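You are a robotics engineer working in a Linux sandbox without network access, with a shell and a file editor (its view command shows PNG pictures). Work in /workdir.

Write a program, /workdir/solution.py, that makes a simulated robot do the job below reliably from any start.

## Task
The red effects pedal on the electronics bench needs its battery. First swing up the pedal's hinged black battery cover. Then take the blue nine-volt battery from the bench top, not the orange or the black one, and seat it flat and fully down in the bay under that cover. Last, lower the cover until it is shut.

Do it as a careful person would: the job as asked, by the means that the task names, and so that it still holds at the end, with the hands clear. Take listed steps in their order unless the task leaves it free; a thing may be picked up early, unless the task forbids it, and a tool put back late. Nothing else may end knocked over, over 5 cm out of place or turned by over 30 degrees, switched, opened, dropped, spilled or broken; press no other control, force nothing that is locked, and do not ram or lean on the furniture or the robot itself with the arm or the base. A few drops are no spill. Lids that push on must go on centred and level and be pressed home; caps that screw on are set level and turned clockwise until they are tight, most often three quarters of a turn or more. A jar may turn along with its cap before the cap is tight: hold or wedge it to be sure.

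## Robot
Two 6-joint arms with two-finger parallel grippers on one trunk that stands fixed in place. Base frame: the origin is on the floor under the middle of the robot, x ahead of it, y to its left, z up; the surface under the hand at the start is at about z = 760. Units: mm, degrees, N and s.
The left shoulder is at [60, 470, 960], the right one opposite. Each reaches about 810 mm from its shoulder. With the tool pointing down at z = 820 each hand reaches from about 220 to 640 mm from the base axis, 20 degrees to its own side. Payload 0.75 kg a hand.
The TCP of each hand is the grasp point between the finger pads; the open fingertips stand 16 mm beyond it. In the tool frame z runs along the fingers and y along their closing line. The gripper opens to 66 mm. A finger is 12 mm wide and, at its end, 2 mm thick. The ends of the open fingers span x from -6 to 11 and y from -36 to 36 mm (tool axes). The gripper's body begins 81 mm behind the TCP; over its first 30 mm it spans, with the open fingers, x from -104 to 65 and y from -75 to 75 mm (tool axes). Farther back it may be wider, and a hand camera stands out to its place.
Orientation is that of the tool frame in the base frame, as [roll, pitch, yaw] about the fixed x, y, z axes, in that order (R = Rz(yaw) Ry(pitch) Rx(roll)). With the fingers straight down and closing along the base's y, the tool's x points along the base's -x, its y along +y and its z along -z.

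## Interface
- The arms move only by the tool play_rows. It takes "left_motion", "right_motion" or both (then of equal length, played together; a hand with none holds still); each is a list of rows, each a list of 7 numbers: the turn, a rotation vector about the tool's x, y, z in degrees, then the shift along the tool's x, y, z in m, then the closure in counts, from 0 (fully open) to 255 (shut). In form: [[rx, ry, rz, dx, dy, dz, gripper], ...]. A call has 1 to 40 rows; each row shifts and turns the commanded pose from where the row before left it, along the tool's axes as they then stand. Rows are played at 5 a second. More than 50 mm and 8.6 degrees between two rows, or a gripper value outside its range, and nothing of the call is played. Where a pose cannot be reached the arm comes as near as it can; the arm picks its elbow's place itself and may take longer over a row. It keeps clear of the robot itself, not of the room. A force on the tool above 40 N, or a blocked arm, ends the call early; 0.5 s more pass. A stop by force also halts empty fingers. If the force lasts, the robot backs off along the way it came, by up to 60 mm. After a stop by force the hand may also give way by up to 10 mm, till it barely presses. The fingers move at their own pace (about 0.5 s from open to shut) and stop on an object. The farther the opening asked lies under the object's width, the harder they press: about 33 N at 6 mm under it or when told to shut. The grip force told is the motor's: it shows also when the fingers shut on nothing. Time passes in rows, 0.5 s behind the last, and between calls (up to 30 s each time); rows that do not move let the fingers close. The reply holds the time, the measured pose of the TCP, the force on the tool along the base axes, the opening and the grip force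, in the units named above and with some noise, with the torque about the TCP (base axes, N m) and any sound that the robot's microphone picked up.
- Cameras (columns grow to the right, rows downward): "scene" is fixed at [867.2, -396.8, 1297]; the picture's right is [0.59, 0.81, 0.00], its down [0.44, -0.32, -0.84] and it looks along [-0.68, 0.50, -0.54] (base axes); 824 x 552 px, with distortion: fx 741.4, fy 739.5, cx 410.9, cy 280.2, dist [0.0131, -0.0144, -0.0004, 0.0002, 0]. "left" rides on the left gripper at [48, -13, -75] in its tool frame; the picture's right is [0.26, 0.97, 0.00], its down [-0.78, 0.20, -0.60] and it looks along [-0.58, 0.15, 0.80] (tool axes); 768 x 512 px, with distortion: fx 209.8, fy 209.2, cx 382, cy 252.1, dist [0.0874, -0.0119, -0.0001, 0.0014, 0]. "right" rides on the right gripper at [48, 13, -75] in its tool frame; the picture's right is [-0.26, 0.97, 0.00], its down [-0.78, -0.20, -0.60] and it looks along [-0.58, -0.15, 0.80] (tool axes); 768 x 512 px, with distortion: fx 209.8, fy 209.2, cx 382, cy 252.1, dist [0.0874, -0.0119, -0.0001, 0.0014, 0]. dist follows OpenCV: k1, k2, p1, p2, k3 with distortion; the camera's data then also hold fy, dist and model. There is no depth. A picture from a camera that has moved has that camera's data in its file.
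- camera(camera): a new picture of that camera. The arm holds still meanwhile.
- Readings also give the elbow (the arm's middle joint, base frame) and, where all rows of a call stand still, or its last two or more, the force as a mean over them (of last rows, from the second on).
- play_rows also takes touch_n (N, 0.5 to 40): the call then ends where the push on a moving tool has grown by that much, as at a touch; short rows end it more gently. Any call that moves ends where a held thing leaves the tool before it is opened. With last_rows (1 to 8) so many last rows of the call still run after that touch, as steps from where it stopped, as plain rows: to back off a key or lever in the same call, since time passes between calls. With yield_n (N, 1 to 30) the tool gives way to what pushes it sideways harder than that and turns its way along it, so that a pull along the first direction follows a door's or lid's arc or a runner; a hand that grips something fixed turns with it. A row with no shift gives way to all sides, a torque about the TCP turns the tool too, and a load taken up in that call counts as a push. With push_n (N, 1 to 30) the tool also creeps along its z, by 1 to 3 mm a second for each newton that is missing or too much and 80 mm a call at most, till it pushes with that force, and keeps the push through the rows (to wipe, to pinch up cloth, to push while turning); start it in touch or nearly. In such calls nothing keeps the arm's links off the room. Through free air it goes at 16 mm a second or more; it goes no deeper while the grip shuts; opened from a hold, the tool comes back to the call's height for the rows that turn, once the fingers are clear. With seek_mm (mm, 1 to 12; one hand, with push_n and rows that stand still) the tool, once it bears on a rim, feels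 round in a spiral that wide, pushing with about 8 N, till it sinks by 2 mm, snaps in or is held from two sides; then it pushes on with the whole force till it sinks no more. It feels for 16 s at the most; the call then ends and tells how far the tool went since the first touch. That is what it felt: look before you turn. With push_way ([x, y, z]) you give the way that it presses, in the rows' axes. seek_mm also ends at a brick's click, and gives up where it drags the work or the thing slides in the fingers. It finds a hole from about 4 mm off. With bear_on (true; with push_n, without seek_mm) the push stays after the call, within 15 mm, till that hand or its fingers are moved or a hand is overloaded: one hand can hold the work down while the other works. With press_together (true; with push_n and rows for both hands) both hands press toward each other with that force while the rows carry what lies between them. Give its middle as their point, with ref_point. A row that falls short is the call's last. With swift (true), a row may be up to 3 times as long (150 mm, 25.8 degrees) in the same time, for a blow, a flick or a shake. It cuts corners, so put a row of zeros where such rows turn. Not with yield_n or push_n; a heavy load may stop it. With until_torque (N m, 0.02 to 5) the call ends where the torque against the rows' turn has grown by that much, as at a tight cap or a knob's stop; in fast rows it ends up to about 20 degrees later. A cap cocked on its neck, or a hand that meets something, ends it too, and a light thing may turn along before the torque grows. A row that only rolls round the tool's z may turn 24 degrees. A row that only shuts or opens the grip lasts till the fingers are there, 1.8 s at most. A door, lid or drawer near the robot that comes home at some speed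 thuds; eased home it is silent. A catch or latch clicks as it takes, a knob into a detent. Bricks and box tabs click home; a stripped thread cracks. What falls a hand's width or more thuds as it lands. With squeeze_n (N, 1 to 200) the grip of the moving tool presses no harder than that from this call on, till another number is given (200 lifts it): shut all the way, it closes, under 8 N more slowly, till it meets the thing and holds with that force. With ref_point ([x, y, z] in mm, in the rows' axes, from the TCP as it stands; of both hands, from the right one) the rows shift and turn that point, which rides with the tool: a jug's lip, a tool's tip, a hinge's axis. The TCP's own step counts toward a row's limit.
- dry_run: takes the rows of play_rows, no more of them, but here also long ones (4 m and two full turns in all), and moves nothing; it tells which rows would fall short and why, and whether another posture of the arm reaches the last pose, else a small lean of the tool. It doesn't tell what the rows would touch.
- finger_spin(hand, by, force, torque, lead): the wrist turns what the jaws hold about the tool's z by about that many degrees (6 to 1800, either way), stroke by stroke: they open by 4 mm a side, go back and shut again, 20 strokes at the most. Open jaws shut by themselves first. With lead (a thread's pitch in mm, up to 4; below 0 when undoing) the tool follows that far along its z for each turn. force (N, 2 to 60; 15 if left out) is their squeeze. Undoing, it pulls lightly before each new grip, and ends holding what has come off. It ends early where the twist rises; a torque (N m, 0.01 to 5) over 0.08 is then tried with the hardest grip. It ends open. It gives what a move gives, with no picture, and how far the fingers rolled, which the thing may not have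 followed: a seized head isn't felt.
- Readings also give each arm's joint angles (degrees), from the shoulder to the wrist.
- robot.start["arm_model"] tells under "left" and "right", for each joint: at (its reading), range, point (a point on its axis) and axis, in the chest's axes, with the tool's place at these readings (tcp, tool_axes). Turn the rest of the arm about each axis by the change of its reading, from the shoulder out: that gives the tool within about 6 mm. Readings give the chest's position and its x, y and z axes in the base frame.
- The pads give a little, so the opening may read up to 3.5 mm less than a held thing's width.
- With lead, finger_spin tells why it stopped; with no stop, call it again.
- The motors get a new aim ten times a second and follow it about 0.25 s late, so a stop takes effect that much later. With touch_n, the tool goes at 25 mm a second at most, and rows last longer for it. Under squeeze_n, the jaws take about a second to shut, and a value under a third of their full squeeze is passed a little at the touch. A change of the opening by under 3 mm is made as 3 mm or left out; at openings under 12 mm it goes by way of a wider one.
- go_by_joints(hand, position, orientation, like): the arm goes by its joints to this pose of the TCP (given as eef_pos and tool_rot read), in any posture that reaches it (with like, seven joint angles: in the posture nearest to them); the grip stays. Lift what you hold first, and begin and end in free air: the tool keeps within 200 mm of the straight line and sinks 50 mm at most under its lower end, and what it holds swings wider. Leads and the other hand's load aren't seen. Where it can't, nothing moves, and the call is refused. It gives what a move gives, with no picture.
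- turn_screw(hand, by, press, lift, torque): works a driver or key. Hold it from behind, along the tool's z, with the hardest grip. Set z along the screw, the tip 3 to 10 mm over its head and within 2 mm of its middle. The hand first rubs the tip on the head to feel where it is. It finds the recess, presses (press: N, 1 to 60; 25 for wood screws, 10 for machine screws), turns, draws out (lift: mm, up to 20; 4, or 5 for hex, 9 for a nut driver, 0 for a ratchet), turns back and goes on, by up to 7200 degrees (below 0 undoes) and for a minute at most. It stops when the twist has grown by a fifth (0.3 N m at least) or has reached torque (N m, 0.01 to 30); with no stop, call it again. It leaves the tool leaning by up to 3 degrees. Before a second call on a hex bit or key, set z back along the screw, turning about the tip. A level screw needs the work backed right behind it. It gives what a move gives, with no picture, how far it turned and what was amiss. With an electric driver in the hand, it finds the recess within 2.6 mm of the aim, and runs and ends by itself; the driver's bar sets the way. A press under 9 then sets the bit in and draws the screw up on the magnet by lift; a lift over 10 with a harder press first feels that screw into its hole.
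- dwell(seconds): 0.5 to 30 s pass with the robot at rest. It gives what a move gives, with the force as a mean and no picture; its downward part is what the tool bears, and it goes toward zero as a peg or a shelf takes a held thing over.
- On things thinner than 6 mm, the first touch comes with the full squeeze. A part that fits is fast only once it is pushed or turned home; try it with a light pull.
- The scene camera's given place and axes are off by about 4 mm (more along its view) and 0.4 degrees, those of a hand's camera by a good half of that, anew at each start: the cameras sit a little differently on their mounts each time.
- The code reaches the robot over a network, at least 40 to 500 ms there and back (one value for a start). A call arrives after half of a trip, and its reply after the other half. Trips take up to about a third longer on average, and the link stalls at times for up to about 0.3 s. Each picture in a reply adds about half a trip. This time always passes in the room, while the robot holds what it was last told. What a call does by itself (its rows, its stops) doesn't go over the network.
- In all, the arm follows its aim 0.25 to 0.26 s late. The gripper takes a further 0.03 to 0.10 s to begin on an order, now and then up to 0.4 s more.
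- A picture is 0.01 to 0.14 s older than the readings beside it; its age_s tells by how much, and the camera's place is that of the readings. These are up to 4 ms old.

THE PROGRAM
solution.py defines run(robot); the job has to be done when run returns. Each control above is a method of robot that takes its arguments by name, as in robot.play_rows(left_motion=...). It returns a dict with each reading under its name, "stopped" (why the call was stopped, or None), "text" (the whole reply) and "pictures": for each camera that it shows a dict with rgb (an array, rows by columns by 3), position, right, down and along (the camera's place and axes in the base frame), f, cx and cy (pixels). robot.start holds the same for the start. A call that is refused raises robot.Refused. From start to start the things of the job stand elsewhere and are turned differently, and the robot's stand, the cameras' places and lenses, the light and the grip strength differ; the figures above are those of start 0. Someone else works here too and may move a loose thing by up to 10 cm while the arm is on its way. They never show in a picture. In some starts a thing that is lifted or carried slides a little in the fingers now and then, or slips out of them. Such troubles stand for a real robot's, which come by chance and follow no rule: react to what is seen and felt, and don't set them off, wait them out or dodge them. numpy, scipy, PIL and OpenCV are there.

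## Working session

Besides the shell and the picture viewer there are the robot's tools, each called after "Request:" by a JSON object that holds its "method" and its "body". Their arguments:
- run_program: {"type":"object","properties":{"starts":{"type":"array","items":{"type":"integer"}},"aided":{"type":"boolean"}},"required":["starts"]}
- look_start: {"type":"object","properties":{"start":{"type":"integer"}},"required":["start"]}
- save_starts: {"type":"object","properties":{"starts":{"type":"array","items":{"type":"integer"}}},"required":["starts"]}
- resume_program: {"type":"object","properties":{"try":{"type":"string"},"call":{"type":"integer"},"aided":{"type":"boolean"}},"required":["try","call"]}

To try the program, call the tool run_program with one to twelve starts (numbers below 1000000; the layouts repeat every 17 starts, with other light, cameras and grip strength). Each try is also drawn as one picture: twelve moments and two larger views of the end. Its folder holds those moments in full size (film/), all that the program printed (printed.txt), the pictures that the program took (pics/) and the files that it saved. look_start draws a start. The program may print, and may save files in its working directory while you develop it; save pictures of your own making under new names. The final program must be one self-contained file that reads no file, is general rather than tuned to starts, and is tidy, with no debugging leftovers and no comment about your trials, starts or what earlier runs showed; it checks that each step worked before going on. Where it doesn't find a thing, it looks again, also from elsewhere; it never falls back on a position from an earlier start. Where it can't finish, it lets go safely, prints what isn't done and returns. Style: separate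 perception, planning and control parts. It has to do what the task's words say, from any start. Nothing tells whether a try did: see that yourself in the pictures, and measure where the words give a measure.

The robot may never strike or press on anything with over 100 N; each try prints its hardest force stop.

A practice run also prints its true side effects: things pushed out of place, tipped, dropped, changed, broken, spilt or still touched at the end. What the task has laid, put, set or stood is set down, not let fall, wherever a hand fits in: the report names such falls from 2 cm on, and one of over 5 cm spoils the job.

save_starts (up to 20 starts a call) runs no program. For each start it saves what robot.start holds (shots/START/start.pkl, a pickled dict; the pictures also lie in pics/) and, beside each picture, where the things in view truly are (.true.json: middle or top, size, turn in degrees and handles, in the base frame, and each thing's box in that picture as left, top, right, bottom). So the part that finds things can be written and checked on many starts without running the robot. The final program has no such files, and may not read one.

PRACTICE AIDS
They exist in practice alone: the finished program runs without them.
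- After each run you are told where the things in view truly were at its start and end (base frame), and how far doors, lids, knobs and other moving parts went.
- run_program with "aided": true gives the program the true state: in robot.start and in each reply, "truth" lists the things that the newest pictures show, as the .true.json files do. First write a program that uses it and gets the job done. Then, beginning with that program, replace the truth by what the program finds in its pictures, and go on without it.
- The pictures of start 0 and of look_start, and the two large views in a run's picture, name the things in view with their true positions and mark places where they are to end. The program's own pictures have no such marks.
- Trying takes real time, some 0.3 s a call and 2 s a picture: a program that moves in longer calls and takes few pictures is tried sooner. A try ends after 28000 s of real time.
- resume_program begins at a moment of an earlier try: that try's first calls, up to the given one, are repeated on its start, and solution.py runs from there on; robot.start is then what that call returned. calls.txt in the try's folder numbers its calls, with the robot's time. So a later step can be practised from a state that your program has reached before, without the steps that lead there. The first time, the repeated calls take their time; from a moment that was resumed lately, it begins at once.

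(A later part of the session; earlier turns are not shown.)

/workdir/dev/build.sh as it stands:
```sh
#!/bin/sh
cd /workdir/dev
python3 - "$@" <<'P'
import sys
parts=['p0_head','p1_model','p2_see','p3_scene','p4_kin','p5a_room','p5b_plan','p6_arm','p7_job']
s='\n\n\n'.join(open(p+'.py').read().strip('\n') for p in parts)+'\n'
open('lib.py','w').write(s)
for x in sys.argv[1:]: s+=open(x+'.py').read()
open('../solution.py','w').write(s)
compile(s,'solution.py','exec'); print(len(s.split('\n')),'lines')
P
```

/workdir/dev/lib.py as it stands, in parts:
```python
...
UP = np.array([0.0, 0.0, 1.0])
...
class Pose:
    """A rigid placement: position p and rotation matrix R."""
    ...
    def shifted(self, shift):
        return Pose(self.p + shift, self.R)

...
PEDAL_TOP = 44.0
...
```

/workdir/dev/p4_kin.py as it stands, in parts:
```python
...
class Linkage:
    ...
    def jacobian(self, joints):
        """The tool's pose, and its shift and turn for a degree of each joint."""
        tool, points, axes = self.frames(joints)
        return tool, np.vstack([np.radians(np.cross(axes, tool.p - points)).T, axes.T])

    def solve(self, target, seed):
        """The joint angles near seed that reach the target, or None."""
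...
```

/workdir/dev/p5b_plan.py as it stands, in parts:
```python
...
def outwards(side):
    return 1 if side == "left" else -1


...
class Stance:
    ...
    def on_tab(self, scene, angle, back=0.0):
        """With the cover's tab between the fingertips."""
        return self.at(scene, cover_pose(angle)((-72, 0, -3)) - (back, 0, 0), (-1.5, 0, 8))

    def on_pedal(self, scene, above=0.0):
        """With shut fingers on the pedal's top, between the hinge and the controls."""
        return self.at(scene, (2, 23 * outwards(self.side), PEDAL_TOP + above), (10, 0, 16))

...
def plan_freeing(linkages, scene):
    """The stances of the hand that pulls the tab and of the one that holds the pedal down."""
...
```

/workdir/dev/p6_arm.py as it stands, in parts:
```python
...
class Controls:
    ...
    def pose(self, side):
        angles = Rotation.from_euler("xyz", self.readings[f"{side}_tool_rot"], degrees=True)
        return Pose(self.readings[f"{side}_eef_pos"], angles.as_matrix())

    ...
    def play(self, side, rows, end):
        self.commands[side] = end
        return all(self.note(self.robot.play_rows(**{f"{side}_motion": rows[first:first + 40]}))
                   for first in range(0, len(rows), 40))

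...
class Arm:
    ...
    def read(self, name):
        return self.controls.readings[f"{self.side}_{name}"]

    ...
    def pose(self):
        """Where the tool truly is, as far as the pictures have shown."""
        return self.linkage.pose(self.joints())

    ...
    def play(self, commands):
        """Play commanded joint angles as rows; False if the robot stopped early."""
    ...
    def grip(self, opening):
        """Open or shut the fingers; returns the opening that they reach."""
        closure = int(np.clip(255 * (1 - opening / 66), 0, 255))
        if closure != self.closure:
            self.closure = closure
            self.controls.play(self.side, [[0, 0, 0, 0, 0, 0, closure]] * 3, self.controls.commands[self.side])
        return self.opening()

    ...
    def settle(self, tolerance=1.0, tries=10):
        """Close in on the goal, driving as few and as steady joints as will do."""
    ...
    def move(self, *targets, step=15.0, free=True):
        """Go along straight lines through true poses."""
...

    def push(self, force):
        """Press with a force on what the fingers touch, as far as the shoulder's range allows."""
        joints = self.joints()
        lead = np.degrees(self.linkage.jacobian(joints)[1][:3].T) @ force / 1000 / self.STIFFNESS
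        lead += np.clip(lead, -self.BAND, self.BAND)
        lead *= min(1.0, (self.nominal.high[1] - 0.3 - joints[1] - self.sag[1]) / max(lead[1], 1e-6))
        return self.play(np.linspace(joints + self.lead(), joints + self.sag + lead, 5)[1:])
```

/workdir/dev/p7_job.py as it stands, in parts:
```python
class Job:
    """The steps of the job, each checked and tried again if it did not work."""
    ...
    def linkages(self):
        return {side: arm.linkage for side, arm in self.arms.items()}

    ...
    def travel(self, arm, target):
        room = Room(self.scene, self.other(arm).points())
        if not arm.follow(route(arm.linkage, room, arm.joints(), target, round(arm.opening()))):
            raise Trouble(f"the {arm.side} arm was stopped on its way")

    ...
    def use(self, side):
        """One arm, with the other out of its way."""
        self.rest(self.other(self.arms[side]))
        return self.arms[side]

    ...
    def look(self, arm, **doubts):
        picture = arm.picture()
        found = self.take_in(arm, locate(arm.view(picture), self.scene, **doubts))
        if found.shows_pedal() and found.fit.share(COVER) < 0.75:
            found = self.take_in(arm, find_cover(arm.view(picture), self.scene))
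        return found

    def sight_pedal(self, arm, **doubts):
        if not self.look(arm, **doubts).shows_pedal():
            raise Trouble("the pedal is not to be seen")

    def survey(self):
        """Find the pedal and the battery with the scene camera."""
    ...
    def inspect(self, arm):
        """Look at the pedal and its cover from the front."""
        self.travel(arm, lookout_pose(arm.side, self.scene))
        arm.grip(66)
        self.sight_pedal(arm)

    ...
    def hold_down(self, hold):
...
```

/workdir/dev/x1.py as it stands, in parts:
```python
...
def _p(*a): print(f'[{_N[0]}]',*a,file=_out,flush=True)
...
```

```bash
cd /workdir/dev; cat p0_head.py p1_model.py p4_kin.py p5a_room.py p5b_plan.py
```

```text
"""Put the blue nine-volt battery into the red effects pedal.

One hand holds the pedal down while the other frees the cover's catch and
swings the cover up. The battery is taken by its two ends, turned so that its
terminals face the contacts, and set into the bay. Then the cover is lowered
and pressed home. The arms' readings are some millimetres and degrees off, so
every contact is aimed with a picture from the hand that makes it.

Units are mm, degrees and N. The pedal's frame has its origin on the bench
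under the pedal's middle, x from the cover towards the knobs, and z up.
"""

import copy
import itertools
from dataclasses import dataclass, replace
from functools import lru_cache

import cv2
import numpy as np
from scipy.spatial import cKDTree
from scipy.spatial.transform import Rotation


# ---------------------------------------------------------------------------
# Geometry
# ---------------------------------------------------------------------------

UP = np.array([0.0, 0.0, 1.0])


def unit(v):
    v = np.asarray(v, float)
    return v / np.linalg.norm(v, axis=-1, keepdims=True)


def turn(vector):
    """Rotation matrix of a rotation vector in degrees."""
    return cv2.Rodrigues(np.radians(np.asarray(vector, float)))[0]


def turn_of(matrix):
    """Rotation vector in degrees of a rotation matrix."""
    return Rotation.from_matrix(matrix).as_rotvec(degrees=True)


def wrap(angle):
    return (angle + 180.0) % 360.0 - 180.0


class Pose:
    """A rigid placement: position p and rotation matrix R."""

    def __init__(self, p=(0, 0, 0), R=np.eye(3)):
        self.p = np.array(p, float)
        self.R = np.array(R, float)

    @staticmethod
    def flat(x, y, z, yaw):
        return Pose((x, y, z), turn((0, 0, yaw)))

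    def __matmul__(self, other):
        return Pose(self.p + self.R @ other.p, self.R @ other.R)

    def __call__(self, points):
        return np.asarray(points, float) @ self.R.T + self.p

    def inverse(self):
        return Pose(-self.R.T @ self.p, self.R.T)

    def shifted(self, shift):
        return Pose(self.p + shift, self.R)

    def nudged(self, step):
        """Shifted by step[:3] and turned about its own origin by step[3:]."""
        return Pose(self.p + step[:3], turn(step[3:6]) @ self.R)

    def step_to(self, other):
        return np.r_[other.p - self.p, turn_of(other.R @ self.R.T)]

    @property
    def yaw(self):
        return np.degrees(np.arctan2(self.R[1, 0], self.R[0, 0]))

    @property
    def tilt(self):
        return np.degrees(np.arccos(np.clip(self.R[2, 2], -1, 1)))


@dataclass
class Block:
    """A box with rounded edges, in the frame of the thing it belongs to."""

    low: tuple
    high: tuple
    radius: float
    colour: str


BENCH_Z = 760.0
PEDAL_TOP = 44.0
HINGE = np.array([-12.0, 0.0, 43.0])
BAY_FLOOR = np.array([-43.0, 0.0, 18.0])
BAY_SIZE = np.array([32.0, 54.0, 10.0])
BATTERY_SIZE = np.array([45.0, 26.0, 17.0])

PEDAL_BLOCKS = [
    Block((-75.3, -42.5, 0), (75, 42.5, 18), 6.0, "red"),
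    Block((-9, -42.5, 18), (75, 42.5, 44), 2.0, "red"),
    Block((-73, 38.5, 18), (-12, 42.5, 38.5), 1.5, "red"),
    Block((-73, -42.5, 18), (-12, -38.5, 38.5), 1.5, "red"),
    Block((-63, -31, 18), (-59.2, 31, 27.7), 0.4, "black"),
    Block((-27.2, -31, 18), (-23.4, 31, 27.7), 0.4, "black"),
    Block((-63, 27.2, 18), (-23.4, 31, 27.7), 0.4, "black"),
    Block((-63, -31, 18), (-23.4, -27.2, 27.7), 0.4, "black"),
    Block((7, -7, 44), (21, 7, 56), 0.0, "control"),
    Block((37, -31, 44), (55, -13, 62), 0.0, "control"),
    Block((37, 13, 44), (55, 31, 62), 0.0, "control"),
]
COVER_BLOCKS = [
    Block((-68, -42.5, -2.5), (0, 42.5, 0.3), 0.6, "red"),
    Block((-78, -14.8, -3.3), (-67, 14.8, 0.7), 1.0, "black"),
]
BATTERY_BLOCKS = [Block(-BATTERY_SIZE / 2, BATTERY_SIZE / 2, 1.5, "blue")]


def cover_pose(angle):
    """The cover's frame, which lies on the hinge, in the pedal's frame."""
    return Pose(HINGE, turn((0, angle, 0)))


# The edges that bound a finger as the hand's camera sees it, in the tool's
# frame, with y counted from the finger's pad.
FINGER_EDGE = np.array([[17.5, 13.9, -20], [9.6, 0.05, 16.4], [0, -0.45, 15.3], [-18.7, 4.4, -40]])

# A finger's cross-section at three places along the tool's z (z, from x, to x,
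# thickness), and the rest of the hand: rail, wrist and the parts on either side.
FINGER_SECTIONS = np.array([[-80, -22, 28, 25], [-40, -19, 22, 21], [16, 0, 10, 2]], float)
HAND_BOXES = [((-22, -75, -115), (28, 75, -81)), ((-30, -35, -230), (30, 35, -115)),
              ((31, -28, -100), (65, 28, -70)), ((-104, -24, -140), (-40, 24, -85))]


def finger_edges(opening):
    return [(FINGER_EDGE + (0, opening / 2, 0)) * (1, sign, 1) for sign in (-1, 1)]


# ---------------------------------------------------------------------------
# Planning
# ---------------------------------------------------------------------------

SIDES = ("left", "right")
JOINTS = [0, 1, 3, 4, 5, 6]
AJAR = 30.0          # cover angle up to which the tab is pulled
UPRIGHT = 95.0       # cover angle for putting the battery in
BEHIND = 25.0        # degrees by which a finger starts behind the cover
HOVER = 26.0         # height of the last look before a grasp
CARRY = 24.0         # height at which the battery is carried
GATE = -120.0        # x, in the pedal's frame, from which the battery goes in
REGRASP_COST = 7.0


class Trouble(Exception):
    """A step cannot be done."""


class Linkage:
    """The kinematics of one arm."""

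    def __init__(self, start, side):
        model = start["arm_model"][side]
        chest = Pose(start["chest position"])
        self.zero = np.array(model["at"], float)[JOINTS]
        self.low, self.high = np.array(model["range"], float)[JOINTS].T
        self.points = chest(np.array(model["point"])[JOINTS])
        self.axes = unit(np.array(model["axis"])[JOINTS])
        self.tool = chest @ Pose(model["tcp"], Rotation.from_matrix(np.array(model["tool_axes"]).T).as_matrix())

    def corrected(self, errors):
        """The same arm, with each joint turned farther than it reads by its error."""
        other = copy.copy(self)
        other.zero = self.zero - errors
        return other

    def frames(self, joints):
        """The tool's pose, and a point and the direction of each joint's axis."""
        frame, points, axes = Pose(), [], []
        for point, axis, change in zip(self.points, self.axes, joints - self.zero):
            points.append(frame(point))
            axes.append(frame.R @ axis)
            spin = turn(axis * change)
            frame = frame @ Pose(point - spin @ point, spin)
        return frame @ self.tool, np.array(points), np.array(axes)

    def pose(self, joints):
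        return self.frames(joints)[0]

    def jacobian(self, joints):
        """The tool's pose, and its shift and turn for a degree of each joint."""
        tool, points, axes = self.frames(joints)
        return tool, np.vstack([np.radians(np.cross(axes, tool.p - points)).T, axes.T])

    def solve(self, target, seed):
        """The joint angles near seed that reach the target, or None."""
        joints = np.array(seed, float)
        weight = np.array([1, 1, 1, 3, 3, 3])
        for _ in range(30):
            tool, slopes = self.jacobian(joints)
            error, slopes = tool.step_to(target) * weight, slopes * weight[:, None]
            if np.abs(error).max() < 0.01:
                return joints
            change = np.linalg.solve(slopes.T @ slopes + 1e-3 * np.eye(6), slopes.T @ error)
            joints += change * min(1, 25 / np.abs(change).max())
        return None

    def posture(self, target):
        """The joint angles for a target with the elbow up and the wrist bent down."""
        wrist = target(self.tool.inverse()(self.points[4]))
        if np.linalg.norm(wrist - self.points[1]) > 600:
            return None
        ahead, home = wrist - self.points[0], self.points[4] - self.points[0]
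        swing = np.degrees(np.arctan2(ahead[1], ahead[0]) - np.arctan2(home[1], home[0]))
        seed = np.array([self.zero[0] + swing * self.axes[0, 2], 45, 70, 0, 60, 0])
        seed[5] = turn_of(self.pose(seed).R.T @ target.R)[2] * np.sign(self.axes[5] @ self.tool.R[:, 2])
        joints = self.solve(target, seed)
        if joints is not None and wrap(joints[4]) < 0:
            joints[3:] = joints[3] + 180, -joints[4], joints[5] + 180
        return None if joints is None else wrap(joints)

    def line(self, joints, target, step):
        """Joint angles along the straight way to the target, or None."""
        start = self.pose(joints)
        change = start.step_to(target)
        count = int(np.ceil(max(np.linalg.norm(change[:3]) / step, np.linalg.norm(change[3:]) / (0.3 * step), 1)))
        path = [joints]
        for index in range(1, count + 1):
            path.append(self.solve(start.nudged(change * index / count), path[-1]))
            if path[-1] is None:
                return None
        return path[1:]


def leaning(tilt, heading, roll=0.0):
    """A tool that points down, leans by tilt towards heading and has its camera underneath."""
    return turn((0, 0, heading)) @ turn((0, 180 - tilt, 0)) @ turn((0, 0, roll))


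def placed(rotation, point, on_tool=(0, 0, 0)):
    """The tool's pose that brings a point of the tool to a place."""
    return Pose(np.asarray(point, float) - rotation @ np.asarray(on_tool, float), rotation)


def box_points(low, high, spacing):
    """Points on the faces of a box."""
    axes = [np.linspace(a, b, int(np.ceil((b - a) / spacing)) + 1) for a, b in zip(low, high)]
    points = np.stack(np.meshgrid(*axes), -1).reshape(-1, 3)
    return points[((points == low) | (points == high)).any(1)]


@lru_cache
def hand_points(opening, up_to=16.0):
    """Points on a hand, in the tool's frame, no farther along the fingers than up_to."""
    parts = [box_points(low, high, 15) for low, high in HAND_BOXES]
    for z in np.linspace(up_to, -80, 18):
        back, front, thick = (np.interp(z, FINGER_SECTIONS[:, 0], sizes) for sizes in FINGER_SECTIONS.T[1:])
        finger = box_points((back, opening / 2, z), (front, opening / 2 + thick, z), 9)
        parts += [finger, finger * (1, -1, 1)]
    return np.vstack(parts)


class Room:
    """What a hand has to keep clear of."""

    def __init__(self, scene, other_hand=None):
        self.scene = replace(scene, battery=None) if scene.held else scene
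        self.other_hand = None if other_hand is None else cKDTree(other_hand)

    def clearance(self, points):
        """The distance to the bench, to the things of the job and to the other hand."""
        gaps = [points[:, 2].min() - BENCH_Z]
        for blocks, pose in zip(self.scene.blocks(), self.scene.poses()):
            local = pose.inverse()(points)
            for block in blocks:
                outside = np.maximum(np.maximum(block.low - local, local - block.high), 0)
                gaps.append(np.sqrt((outside * outside).sum(1).min()))
        if self.other_hand is not None:
            gaps.append(self.other_hand.query(points, distance_upper_bound=60)[0].min() - 12)
        return min(gaps)

    def headroom(self, points):
        """The distance to where other things may stand: beside the pedal, and higher farther off."""
        x, y, z = self.scene.pedal.inverse()(points).T
        height = 40 + np.clip(1.5 * (np.maximum(np.abs(y) - 130, x - 70)), 0, 160)
        return np.maximum(z - height, -85 - x).min()


def comfort(joints):
    """How many degrees a posture has to spare before it gets awkward."""
    return min(2 * (69.3 - joints[1]), joints[2] - 30, 115 - abs(joints[3]),
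               joints[4] - 12, 122 - joints[4], 170 - abs(joints[5]))
def strain(linkage, room, poses, opening, up_to=16.0):
    """How poorly some poses suit an arm; infinite if one is out of reach or in collision."""
    worst = 0.0
    for pose in poses:
        joints = linkage.posture(pose)
        if joints is None or comfort(joints) <= 0:
            return np.inf
        points = pose(hand_points(opening, up_to))
        clearance = room.clearance(points)
        if clearance <= 0.3:
            return np.inf
        worst = max(worst, 40 / (comfort(joints) + 1) + 20 / (clearance + 2) + 0.15 * max(0, -room.headroom(points)))
    return worst


def cheapest(options, what):
    """The best of some (cost, choice) pairs."""
    cost, choice = min(options, key=lambda option: option[0], default=(np.inf, None))
    if not np.isfinite(cost):
        raise Trouble(f"there is no way to {what}")
    return choice


def route(linkage, room, joints, target, opening):
    """Joint angles from here to a target, by way of a raised arm where something is in between."""
    end = linkage.posture(target)
    if end is None:
        raise Trouble("a place is out of reach")

    def gap(posture):
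        points = linkage.pose(posture)(hand_points(opening))
        return min(room.clearance(points), room.headroom(points) + 10)

    def between(*postures):
        return [step for a, b in zip(postures, postures[1:])
                for step in np.linspace(a, b, int(np.abs(b - a).max() / 4) + 2)[1:] if np.abs(b - a).max() > 0]

    best, first, last = None, gap(joints), gap(end)
    for shoulder, elbow in ((0, 0), (4, 2), (8, 8), (12, 8), (16, 16), (25, 22), (35, 35)):
        lift = np.array([0, -shoulder, elbow, 0, 0, 0])
        path = between(joints, joints + lift, end + lift, end) or [end]
        places = np.array([linkage.pose(posture).p for posture in [joints] + path])
        wanted = np.minimum(first + 0.15 * np.linalg.norm(places - places[0], axis=1),
                            last + 0.15 * np.linalg.norm(places - places[-1], axis=1))[1:]
        spare = min(gap(posture) - min(want - 3, 22) for posture, want in zip(path, wanted))
        if spare >= 0:
            return path
        best = max(best or (spare, path), (spare, path), key=lambda option: option[0])
    return best[1]


def outwards(side):
    return 1 if side == "left" else -1


def rest_pose(side):
    return Pose((300, 270 * outwards(side), 1000), leaning(0, -20 * outwards(side)))


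def lookout_pose(side, scene):
    """In front of the pedal and well above it."""
    return scene.pedal @ Pose((-135, 0, 125), leaning(38, -15 * outwards(side)))


@dataclass
class Stance:
    """How one hand leans for a step at the pedal."""

    side: str
    tilt: float
    heading: float = 0.0

    def at(self, scene, point, on_tool):
        return scene.pedal @ placed(leaning(self.tilt, self.heading), point, on_tool)

    def on_tab(self, scene, angle, back=0.0):
        """With the cover's tab between the fingertips."""
        return self.at(scene, cover_pose(angle)((-72, 0, -3)) - (back, 0, 0), (-1.5, 0, 8))

    def on_pedal(self, scene, above=0.0):
        """With shut fingers on the pedal's top, between the hinge and the controls."""
        return self.at(scene, (2, 23 * outwards(self.side), PEDAL_TOP + above), (10, 0, 16))

    def under_cover(self, scene, angle):
        """With the fingertips against the cover's inner face."""
        return self.at(scene, cover_pose(angle)((-np.interp(angle, (30, 90), (62, 57)), 0, -2.5)), (0, 0, 16))

    def behind_cover(self, scene, angle):
        """With shut fingers against the cover's outer face, from the side."""
        across = np.interp(angle, (10, 70), (18, 28)) * outwards(self.side)
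        return self.at(scene, cover_pose(angle)((-55, across, 0.3)), (10, 0, 16))


def plan_freeing(linkages, scene):
    """The stances of the hand that pulls the tab and of the one that holds the pedal down."""
    options = []
    for opener, holder in itertools.permutations(linkages):
        cost, pull = min(((strain(linkages[opener], Room(scene), poses, 48, -20.0) + 0.05 * stance.tilt, stance)
                          for stance in (Stance(opener, tilt) for tilt in (45, 50, 55))
                          for poses in [[stance.on_tab(scene, 0), stance.on_tab(scene, AJAR)]]),
                         key=lambda option: option[0])
        if not np.isfinite(cost):
            continue
        room = Room(scene, np.vstack([pull.on_tab(scene, angle)(hand_points(48)) for angle in (0, AJAR)]))
        for tilt, heading in itertools.product(range(46, 67, 4), range(45, 91, 5)):
            hold = Stance(holder, tilt, -heading * outwards(holder))
            effort = strain(linkages[holder], room, [hold.on_pedal(scene)], 0, -12.0)
            if np.isfinite(effort):
                shoulder = linkages[holder].posture(hold.on_pedal(scene))[1]
                options.append((cost + effort + max(0, shoulder - 60), (pull, hold)))
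    return cheapest(options, "open the cover")


def plan_raising(linkages, scene):
    """The stance that pushes the freed cover right up."""
    return cheapest(((strain(linkages[side], Room(replace(scene, cover=UPRIGHT)),
                             [stance.under_cover(scene, UPRIGHT)], 0, -15.0)
                      + strain(linkages[side], Room(replace(scene, cover=UPRIGHT)), [stance.under_cover(scene, AJAR)], 0)
                      + 0.04 * heading + 0.1 * abs(tilt - 60), stance)
                     for side, tilt, heading in itertools.product(linkages, (55, 60, 65), (0, 10, 20, 25))
                     for stance in [Stance(side, tilt, -heading * outwards(side))]), "raise the cover")


def plan_shutting(linkages, scene):
    """The stance that reaches behind the cover and lowers it."""
    options = []
    for side, tilt, heading in itertools.product(linkages, range(45, 66, 5), range(50, 81, 5)):
        stance = Stance(side, tilt, -heading * outwards(side))
        shut = stance.behind_cover(scene, 0)
        cost = (strain(linkages[side], Room(scene), [stance.behind_cover(scene, scene.cover + BEHIND)], 0)
                + strain(linkages[side], Room(replace(scene, cover=0.0)), [shut], 0, -12.0))
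        if np.isfinite(cost):
            options.append((cost + max(0, linkages[side].posture(shut)[1] - 60), stance))
    return cheapest(options, "shut the cover")


def levelled(battery):
    """A battery's pose, turned the least that lays it on a broad face."""
    return Pose.flat(*battery.p, battery.yaw)


def in_bay(scene, skew=0.0):
    """The pose of a seated battery, with its terminals towards the contacts."""
    return scene.pedal @ Pose.flat(*(BAY_FLOOR + UP * BATTERY_SIZE[2] / 2), skew - 90)


def is_seated(scene):
    battery = scene.pedal.inverse() @ scene.battery
    off = np.abs(battery.p - BAY_FLOOR - UP * BATTERY_SIZE[2] / 2)
    return (off < (4.5, 6, 2.5)).all() and battery.tilt < 7 and abs(np.cos(np.radians(battery.yaw))) < 0.3


@dataclass
class Grasp:
    """A hold on the battery; quarter counts turns from its terminals to the hand's heading."""

    side: str
    quarter: int
    tilt: float

    @property
    def width(self):
        return BATTERY_SIZE[0 if self.quarter % 2 else 1]

    @property
    def opening(self):
        return self.width + 14

    def on(self, battery, above=0.0):
        return levelled(battery) @ placed(leaning(self.tilt, 90 * self.quarter),
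                                          UP * (4.5 + above), (5, 0, 11))

    def strain(self, linkages, scene, battery):
        return strain(linkages[self.side], Room(replace(scene, battery=None)),
                      [self.on(battery), self.on(battery, HOVER)], self.width + 6)


def seating_grasps(linkages, scene):
    """The grasps that can set the battery into the bay: (strain, grasp, skew)."""
    found = []
    for side, tilt in itertools.product(linkages, range(25, 61, 5)):
        grasp = Grasp(side, 1, tilt)
        cost, skew = min((strain(linkages[side], Room(replace(scene, battery=None)),
                                 [grasp.on(in_bay(scene, skew), above) for above in (0, 20)], 45, -45.0)
                          + 2 * abs(skew) + 0.1 * tilt, skew) for skew in np.array([0, -1.5, -3]) * outwards(side))
        if np.isfinite(cost):
            found.append((cost, grasp, skew))
    return found


def plan_transfer(linkages, scene):
    """The next grasp, and either the skew in the bay or a pose on the bench to regrasp from."""
    seatings = seating_grasps(linkages, scene)

    def seating_from(battery):
        return min(((cost + grasp.strain(linkages, scene, battery), (grasp, skew)) for cost, grasp, skew in seatings),
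                   key=lambda option: option[0], default=(np.inf, None))

    options = [seating_from(scene.battery)]
    easiest = min((cost for cost, _, _ in seatings), default=np.inf)
    if options[0][0] > easiest + REGRASP_COST:
        grasps = [Grasp(*choice) for choice in itertools.product(linkages, range(4), range(5, 46, 10))]
        picks = sorted(((grasp.strain(linkages, scene, scene.battery), grasp) for grasp in grasps),
                       key=lambda option: option[0])[:12]
        for x, y, yaw in itertools.product((-135, -185), (-50, 0, 50), range(-150, -29, 30)):
            stage = scene.pedal @ Pose.flat(x, y, BATTERY_SIZE[2] / 2, yaw)
            onward = seating_from(stage)[0] + REGRASP_COST + 0.01 * np.linalg.norm(stage.p - scene.battery.p)
            for cost, grasp in picks:
                cost += 0.01 * abs(wrap(stage.yaw - scene.battery.yaw))
                if cost + onward < min(option[0] for option in options):
                    options.append((max(cost, grasp.strain(linkages, scene, stage)) + onward, (grasp, stage)))
    return cheapest(options, "take the battery")


def carrying_way(scene, side, grip, start, goal):
    """Tool poses that lift the battery, draw it clear of the pedal and bring it to a goal.

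    grip is the battery's pose in the tool's frame. The hand turns by way of the
    heading that points away from its shoulder, which keeps the wrist in range.
    """
    lifted = levelled(start).shifted(UP * max(BENCH_Z + BATTERY_SIZE[2] / 2 + CARRY - start.p[2], 17))
    drawn = lifted.shifted(scene.pedal.R[:, 0] * min(0, GATE - scene.pedal.inverse()(start.p)[0]))
    first, last = (wrap(Pose(R=pose.R @ grip.R.T @ leaning(0, 0).T).yaw + 50 * outwards(side)) for pose in (drawn, goal))
    swing = [Pose.flat(*(drawn.p + share * (goal.p - drawn.p)), drawn.yaw + share * (last - first))
             for share in (0.25, 0.5, 0.75)]
    return [pose @ grip.inverse() for pose in (lifted, drawn, *swing, goal)]
```

```bash
cd /workdir; ls; ls runs; python3 - <<'P'
import json,glob
f=sorted(glob.glob('shots/13/pics/*scene*.true.json'))
print(f)
T=json.load(open(f[0]))
T=T if isinstance(T,list) else T.get('things',T)
for t in T:
    if 'overdrive' in t['name'] or 'nine' in t['name']: print(t)
P
grep -n "push\|==\|LOOK" runs/013/*/trace.txt runs/013/trace.txt 2>/dev/null | sed -n 1,45p | cut -c1-260
```

```text
dev
m1.png
m2.png
pics
runs
shots
solution.py
start0
002_start10
003_start10
004_start10
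005_start10
006_start10
007_start12
007_start3
007_start5
008_start5
009_start5
010_start9
011_start13
012_start13
013_start13
['shots/13/pics/000_scene.true.json']
{'name': 'overdrive battery cover', 'centre': [521.0, -50.0, 802.0], 'handles': [[484.0, -50.0, 802.0]], 'moves': 'turns', 'axis': [0.0, 1.0, 0.0], 'pivot': [558.0, -50.0, 803.0], 'now': -0.0, 'shut_open': [0.0, 100.0], 'box': [450, 382, 547, 481]}
{'name': 'nine-volt battery', 'centre': [454.0, 26.0, 768.0], 'size': [45.0, 26.0, 17.0], 'yaw': -29.0, 'tilt': 0, 'foot_top_z': [760.0, 777.0], 'box': [452, 336, 493, 381]}
{'name': 'overdrive battery bay', 'top': [527.0, -50.0, 778.0], 'size': [54.0, 32.0], 'yaw': -90.0}
{'name': 'overdrive footswitch', 'centre': [584.0, -50.0, 810.0], 'handles': [[584.0, -50.0, 816.0]], 'moves': 'slides', 'axis': [0.0, 0.0, -1.0], 'now': -0.0, 'shut_open': [0.0, 3.0], 'box': [548, 448, 562, 463]}
{'name': 'overdrive level knob', 'centre': [616.0, -72.0, 813.0], 'handles': [[616.0, -72.0, 814.0]], 'moves': 'turns', 'axis': [0.0, 0.0, -1.0], 'pivot': [616.0, -72.0, 804.0], 'now': 135.0, 'shut_open': [0.0, 270.0], 'box': [565, 480, 585, 503]}
{'name': 'overdrive pedal', 'centre': [570.0, -50.0, 782.0], 'size': [85.0, 150.0, 44.0], 'yaw': -90.0, 'tilt': 0, 'foot_top_z': [760.0, 804.0], 'box': [453, 414, 627, 539]}
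{'name': 'nine-volt battery', 'centre': [585.0, 60.0, 768.0], 'size': [45.0, 26.0, 17.0], 'yaw': -82.0, 'tilt': 0, 'foot_top_z': [760.0, 777.0], 'box': [574, 366, 609, 414]}
{'name': 'overdrive drive knob', 'centre': [616.0, -28.0, 813.0], 'handles': [[616.0, -28.0, 814.0]], 'moves': 'turns', 'axis': [0.0, 0.0, -1.0], 'pivot': [616.0, -28.0, 804.0], 'now': 67.5, 'shut_open': [0.0, 270.0], 'box': [584, 443, 604, 464]}
```

```bash
cd /workdir/dev; cat p3_scene.py rep.py
```

```text
PEDAL, COVER, BATTERY = range(3)


@dataclass
class Scene:
    """Where things are believed to be; a held battery is given in the tool's frame."""

    pedal: Pose
    cover: float = 0.0
    battery: Pose = None
    held: bool = False

    def blocks(self):
        return [PEDAL_BLOCKS, COVER_BLOCKS] + [BATTERY_BLOCKS] * (self.battery is not None)

    def poses(self):
        return [self.pedal, self.pedal @ cover_pose(self.cover)] + [self.battery] * (self.battery is not None)

    def moved_to(self, pedal):
        """With the pedal elsewhere, and a lying battery in the same place relative to it."""
        if self.battery is None or self.held:
            return replace(self, pedal=pedal)
        return replace(self, pedal=pedal, battery=pedal @ self.pedal.inverse() @ self.battery)

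    def nudged(self, steps):
        """Moved by the pedal's x, y and turn, the cover's angle and the battery's six steps."""
        moved = self.moved_to(self.pedal.nudged(np.array([steps[0], steps[1], 0, 0, 0, steps[2]])))
        return replace(moved, cover=self.cover + steps[3], battery=moved.battery and moved.battery.nudged(steps[4:]))


# How far a battery may be from where it is believed, in its six steps.
LYING = (6, 6, 0.1, 0.1, 0.1, 6)
LOOSE = (4, 4, 4, 8, 8, 8)
GRIPPED = (3, 1.5, 3, 1.5, 6, 2)


@dataclass
class View:
    """A picture, and its camera's pose as it depends on six unknown errors."""

    picture: Picture
    camera_at: callable
    spread: np.ndarray

    def seen_from(self, scene, errors):
        """The poses of the scene's bodies in the camera's frame."""
        poses = [self.camera_at(errors).inverse() @ pose for pose in scene.poses()]
        if scene.held:
            poses[BATTERY] = self.picture.mount.inverse() @ scene.battery
        return poses

    def outline(self, scene):
        poses = self.seen_from(scene, np.zeros(6))
        return visible_outline(self.picture, scene.blocks(), poses), poses

    def pixels(self, points):
        return self.picture.project(self.camera_at(np.zeros(6)).inverse()(points))


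@dataclass
class Match:
    """A fitted scene; surprise tells how far the camera and the pedal are from what was expected."""

    scene: Scene
    errors: np.ndarray
    fit: Fit
    surprise: float

    def merit(self):
        return self.fit.count(PEDAL, COVER, BATTERY) * self.fit.share(PEDAL, COVER, BATTERY)

    def shows_pedal(self):
        return max(self.fit.share(PEDAL), self.fit.share(PEDAL, COVER)) > 0.62 and self.fit.count(PEDAL, COVER) > 50

    def shows_cover(self):
        return self.fit.share(COVER) > 0.6 and self.fit.count(COVER) > 20

    def shows_battery(self):
        return self.fit.share(BATTERY) > 0.62 and self.fit.count(BATTERY) > 15


def match(view, scene, pedal=(3, 3, 1.5), cover=2.0, battery=LYING, guesses=1, first=0.0):
    """Fit the scene to a view; pedal, cover and battery tell how sure each is beforehand.

    While the fit is poor it is begun again from other first guesses.
    """
    spread = np.r_[view.spread, pedal, cover, battery]
    starts = np.random.default_rng(0).normal(size=(guesses, len(spread))) * spread
    starts[0] = first
    best = None
    for start in starts:
        fit = fit_outline(view.picture, lambda poses: visible_outline(view.picture, scene.blocks(), poses),
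                          lambda values: view.seen_from(scene.nudged(values[6:]), values[:6]), spread, start)
        found = Match(scene.nudged(fit.values[6:]), fit.values[:6], fit, np.linalg.norm((fit.values / spread)[:9]))
        best = max(best or found, found, key=Match.merit)
        if best.fit.share(PEDAL, COVER, BATTERY) > 0.88:
            break
    return best


def edge_scores(view, outline, poses, shifts, gap):
    """How well the outline lies on edges of its kind, for each shift in the base frame."""
    picture = view.picture
    _, normals = outline.in_picture(picture, poses)
    pixels = picture.project(outline.placed(poses) + (shifts @ view.camera_at(np.zeros(6)).R)[:, None])
    fall = ((picture.sample(pixels - gap * normals) - picture.sample(pixels + gap * normals))
            * outline.contrast).sum(-1)
    return (np.tanh(fall / 20) * picture.inside(pixels)).sum(1)


def colour_mask(rgb, colour):
    red, green, blue = np.moveaxis(rgb, -1, 0) / (rgb.sum(-1) + 30)
    if colour == "red":
        return (red - green > 0.11) & (blue - green > -0.03)
    if colour == "blue":
        return blue - red > 0.02
    return (red - blue > 0.04) & (green - blue > 0.3 * (red - green)) & (red > green) & (rgb.max(-1) > 25)


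def colour_spots(view, colour, height, least, most):
    """Places at a height over the bench where a patch of a colour shows, of least to most mm²."""
    picture, camera = view.picture, view.camera_at(np.zeros(6))
    mask = cv2.morphologyEx(colour_mask(picture.rgb, colour).astype(np.uint8), cv2.MORPH_CLOSE, np.ones((5, 5)))
    _, _, sizes, centres = cv2.connectedComponentsWithStats(mask)
    spots = []
    for area, centre in zip(sizes[1:, cv2.CC_STAT_AREA], centres[1:]):
        if area < 40:
            continue
        ray, beside, below = picture.rays(centre + [(0, 0), (1, 0), (0, 1)]) @ camera.R.T
        distance = (BENCH_Z + height - camera.p[2]) / min(ray[2], -1e-3)
        size = area * np.linalg.norm(np.cross(beside - ray, below - ray)) * distance ** 2
        place = camera.p + distance * ray
        if least < size < most and 250 < place[0] < 750 and abs(place[1]) < 450:
            spots.append((size, place))
    return [place for _, place in sorted(spots, key=lambda spot: -spot[0])]


def best_places(view, scene_at, bodies, spot, yaws, reach, step):
    """The three scenes that suit the view best, of those with a thing near a spot."""
    steps = np.arange(-reach, reach + 0.1, step)
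    shifts = np.array([(x, y, 0) for x in steps for y in steps])
    distance = np.linalg.norm(spot - view.camera_at(np.zeros(6)).p)
    gap = max(2.0, step * view.picture.focal[0] / distance)
    found = []
    for yaw in yaws:
        outline, poses = view.outline(scene_at(spot, yaw))
        outline = outline.select(np.isin(outline.body, bodies))
        if len(outline.body):
            scores = edge_scores(view, outline, poses, shifts, gap)
            found.append((scores.max(), scene_at(spot + shifts[scores.argmax()], yaw)))
    return [scene for _, scene in sorted(found, key=lambda item: -item[0])[:3]]


def find_pedal(view, cover=0.0):
    """Search the whole view for the pedal."""
    def scene_at(place, yaw):
        return Scene(Pose.flat(place[0], place[1], BENCH_Z, yaw), cover)

    matches = [match(view, scene, pedal=(10, 10, 5))
               for spot in colour_spots(view, "red", 35, 2500, 40000)[:2]
               for scene in best_places(view, scene_at, (PEDAL, COVER), spot, range(-90, 91, 6), 60, 5)]
    return max((found for found in matches if found.shows_pedal()),
               key=lambda found: found.fit.count(PEDAL, COVER), default=None)


def refind_pedal(view, scene):
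    """Search for the pedal; it has moved only if the camera's errors do not explain where it shows."""
    moved = find_pedal(view, scene.cover)
    if moved is None:
        return None
    first = np.r_[moved.errors, scene.pedal.step_to(moved.scene.pedal)[[0, 1, 5]], np.zeros(7)]
    unmoved = match(view, replace(scene, cover=moved.scene.cover), first=first)
    return unmoved if unmoved.shows_pedal() and unmoved.surprise < 5 else moved


def locate(view, scene, **doubts):
    """Fit the scene to a view, and search for the pedal if it does not show where it should."""
    found = match(view, scene, guesses=5, **doubts)
    if found.fit.share(PEDAL) < 0.75:
        return max(found, refind_pedal(view, scene) or found, key=Match.merit)
    return found


def find_cover(view, scene):
    """Fit the scene, whatever the cover's angle is."""
    def score(angle):
        outline, poses = view.outline(replace(scene, cover=angle))
        outline = outline.select(outline.body == COVER)
        return edge_scores(view, outline, poses, np.zeros((1, 3)), 4.0)[0] if len(outline.body) else 0

    angles = sorted(range(0, 101, 4), key=score)[-3:] + [scene.cover]
    return max((match(view, replace(scene, cover=angle), cover=5.0) for angle in angles),
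               key=Match.merit)


def top_colours(view, found):
    """The colours on the battery's top, in rows along its length; NaN where it is hidden."""
    poses = view.seen_from(found.scene, found.errors)
    along, across = np.meshgrid(np.linspace(-19, 19, 20), np.linspace(-9, 9, 13))
    points = poses[BATTERY](np.c_[along.ravel(), across.ravel(), np.full(along.size, BATTERY_SIZE[2] / 2)])
    pixels = view.picture.project(points)
    colours = view.picture.sample(pixels)
    in_sight = first_hits(found.scene.blocks(), poses, unit(points))[1] == "blue"
    colours[~in_sight | view.picture.screened(points) | ~view.picture.inside(pixels)] = np.nan
    return colours.reshape(along.shape + (3,))


def is_blue(view, found):
    colours = top_colours(view, found).reshape(-1, 3)
    colours = colours[~np.isnan(colours[:, 0])]
    return len(colours) > 40 and np.median((colours[:, 2] - colours[:, 0]) / (colours.sum(1) + 30)) > 0.005


def terminals_ahead(view, found):
    """Above zero if the terminals are at the battery's +x end, below if at the other.

    The label's large letters cross its middle at the terminals' end; at the
    other end the middle is plain, between two lines of small letters.
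    """
    light = top_colours(view, found)[..., 0]
    middle = light[5:8].mean(0) - (light[1:4].mean(0) + light[9:12].mean(0)) / 2
    ends = [middle[-7:], middle[:9]]
    if any(np.isnan(end).all() for end in ends):
        return 0.0
    return (np.nanmean(ends[0]) - np.nanmean(ends[1])) / np.nanmean(light)


def facing_terminals(view, found):
    """The matched battery's pose, turned so that its x points to the terminals."""
    reverse = terminals_ahead(view, found) < -0.12
    return found.scene.battery @ Pose.flat(0, 0, 0, 180 * reverse)


def find_battery(view, scene):
    """Search the whole view for the blue battery, on the bench or in the pedal."""
    def scene_at(place, yaw):
        return replace(scene, battery=Pose.flat(*place, yaw), held=False)

    matches = []
    for height in (0, BAY_FLOOR[2] + BAY_SIZE[2] / 2):
        for spot in colour_spots(view, "blue", height + 14, 120, 2500)[:4]:
            in_pedal = (np.abs(scene.pedal.inverse()(spot)[:2]) < (80, 42)).all()
            if height and not in_pedal:
                continue
            spot[2] -= 14 - BATTERY_SIZE[2] / 2
            matches += [match(view, guess, battery=LOOSE if height else LYING)
                        for guess in best_places(view, scene_at, (BATTERY,), spot, range(0, 180, 10), 20, 2.5)]
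    return max((found for found in matches if found.shows_battery() and is_blue(view, found)),
               key=lambda found: found.fit.count(BATTERY) * found.fit.share(BATTERY), default=None)


def scene_view(picture):
    return View(picture, picture.pose.nudged, np.array([1.0, 1.0, 3.0, 0.05, 0.05, 0.05]))


exec(open('/workdir/dev/lib.py').read()); exec(open('/workdir/dev/dbg.py').read())
import time
np.set_printoptions(precision=1)
def unflat(d): return d and Scene(Pose(*d['pedal']),d['cover'],d['battery'] and Pose(*d['battery']),d['held'])
def rundir(run): return glob.glob(f'/workdir/runs/{run}*')[0]
def views(run):
    D=rundir(run); L=pickle.load(open(D+'/log.pkl','rb')); out={}
    F=iter(sorted((f[:-4] for f in glob.glob(D+'/pics/*.png') if 'scene' not in f and '/000_' not in f),key=lambda f:int(os.path.basename(f).split('_')[0])))
    for e in L['log']:
        if e['kind']!='view': continue
        K=Linkage(L['start'],e['side']); K.zero=e['zero']; m=Pose(*e['mount'])
        f=next(F,'none')
        if not os.path.exists(f+'.png'): continue
        def mk(K=K,m=m,e=e,f=f):
            p=loadpic(f); p.add_fingers(m,e['opening']); return View(p,lambda er:K.pose(e['q']+er)@m,e['doubt']),unflat(e['scene']),e
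        out[e['n']]=mk
    return out
def desc(f): return 'None' if f is None else 'ped %.2f/%d cov %.2f/%d bat %.2f/%d'%(f.fit.share(0),f.fit.count(0),f.fit.share(1),f.fit.count(1),f.fit.share(2),f.fit.count(2))+f' err {f.errors} P {f.scene.pedal.p[:2]} {f.scene.pedal.yaw:.1f} cover {f.scene.cover:.1f} sur {f.surprise:.1f}'
def show(v,f,text='',half=(150,110),z=2,centre=None):
    poses=v.seen_from(f.scene,f.errors); return draw(v.picture,visible_outline(v.picture,f.scene.blocks(),poses),poses,half=half,z=z,text=text,centre=centre)
```

```bash
cd /workdir/dev; python3 - <<'P'
s=open('p6_arm.py').read()
old=s[s.index('    def push(self, force):'):]
new='''    def push(self, force, spin=(0, 0, 0)):
        """Press with a force on what the fingers touch, as far as the shoulder's range allows."""
        joints = self.joints()
        slopes = self.linkage.jacobian(joints)[1]
        lead = np.degrees(slopes[:3].T) @ force / 1000 / self.STIFFNESS + np.linalg.solve(slopes, np.r_[0, 0, 0, spin])
        lead += np.clip(2 * lead, -self.BAND, self.BAND)
        lead *= min(1.0, (self.nominal.high[1] - 0.3 - joints[1] - self.sag[1]) / max(lead[1], 1e-6))
        return self.play(np.linspace(joints + self.lead(), joints + self.sag + lead, 5)[1:])
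'''
open('p6_arm.py','w').write(s.replace(old,new))
s=open('p5b_plan.py').read()
s=s.replace('(2, 23 * outwards(self.side), PEDAL_TOP + above)','(-2, 23 * outwards(self.side), PEDAL_TOP + above)')
open('p5b_plan.py','w').write(s)
P
cat > x2.py <<'P'


def _exp(self):
    pull, hold = plan_freeing(self.linkages(), self.scene)
    _p(pull,hold)
    opener, holder = self.arms[pull.side], self.arms[hold.side]
    for arm in (holder, opener):
        self.inspect(self.use(arm.side))
    opener.grip(48)
    self.travel(opener, pull.on_tab(self.scene, 0, back=35).shifted(28 * UP))
    self.hold_down(hold)
    self.sight_pedal(opener)
    opener.move(pull.on_tab(self.scene, 0, back=16))
    opener.settle(1.5)
    opener.move(pull.on_tab(self.scene, 0), step=4)
    opener.settle(1.5)
    if abs(opener.grip(0) - 28) < 3:
        start = opener.pose().p[2]; h0=holder.pose().p[2]
        for force in range(2, 32, 2):
            ok=opener.push(force * UP, (0,0.4,0))
            up,hu=opener.pose().p[2]-start, holder.pose().p[2]-h0
            _p('STEP',force,'up %.1f holder up %.1f'%(up,hu),'Fo',opener.read('contact_force'),'Fh',holder.read('contact_force'),'tilt %.1f'%(180-opener.pose().tilt))
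            if not ok or up > 5+2*hu or hu>2:
                break
        self.look(opener, cover=6.0)
        opener.push(0 * UP)
    opener.grip(48)
    opener.move(opener.pose() @ Pose((0, 0, -35)))
    holder.move(hold.on_pedal(self.scene, 30), hold.on_pedal(self.scene, 45) @ Pose((0, 0, -35)))
    self.inspect(self.use(opener.side))
def _run(robot):
    job=Job(robot); job.survey(); _exp(job)
P
./build.sh x1 x2
```

```text
1550 lines
```

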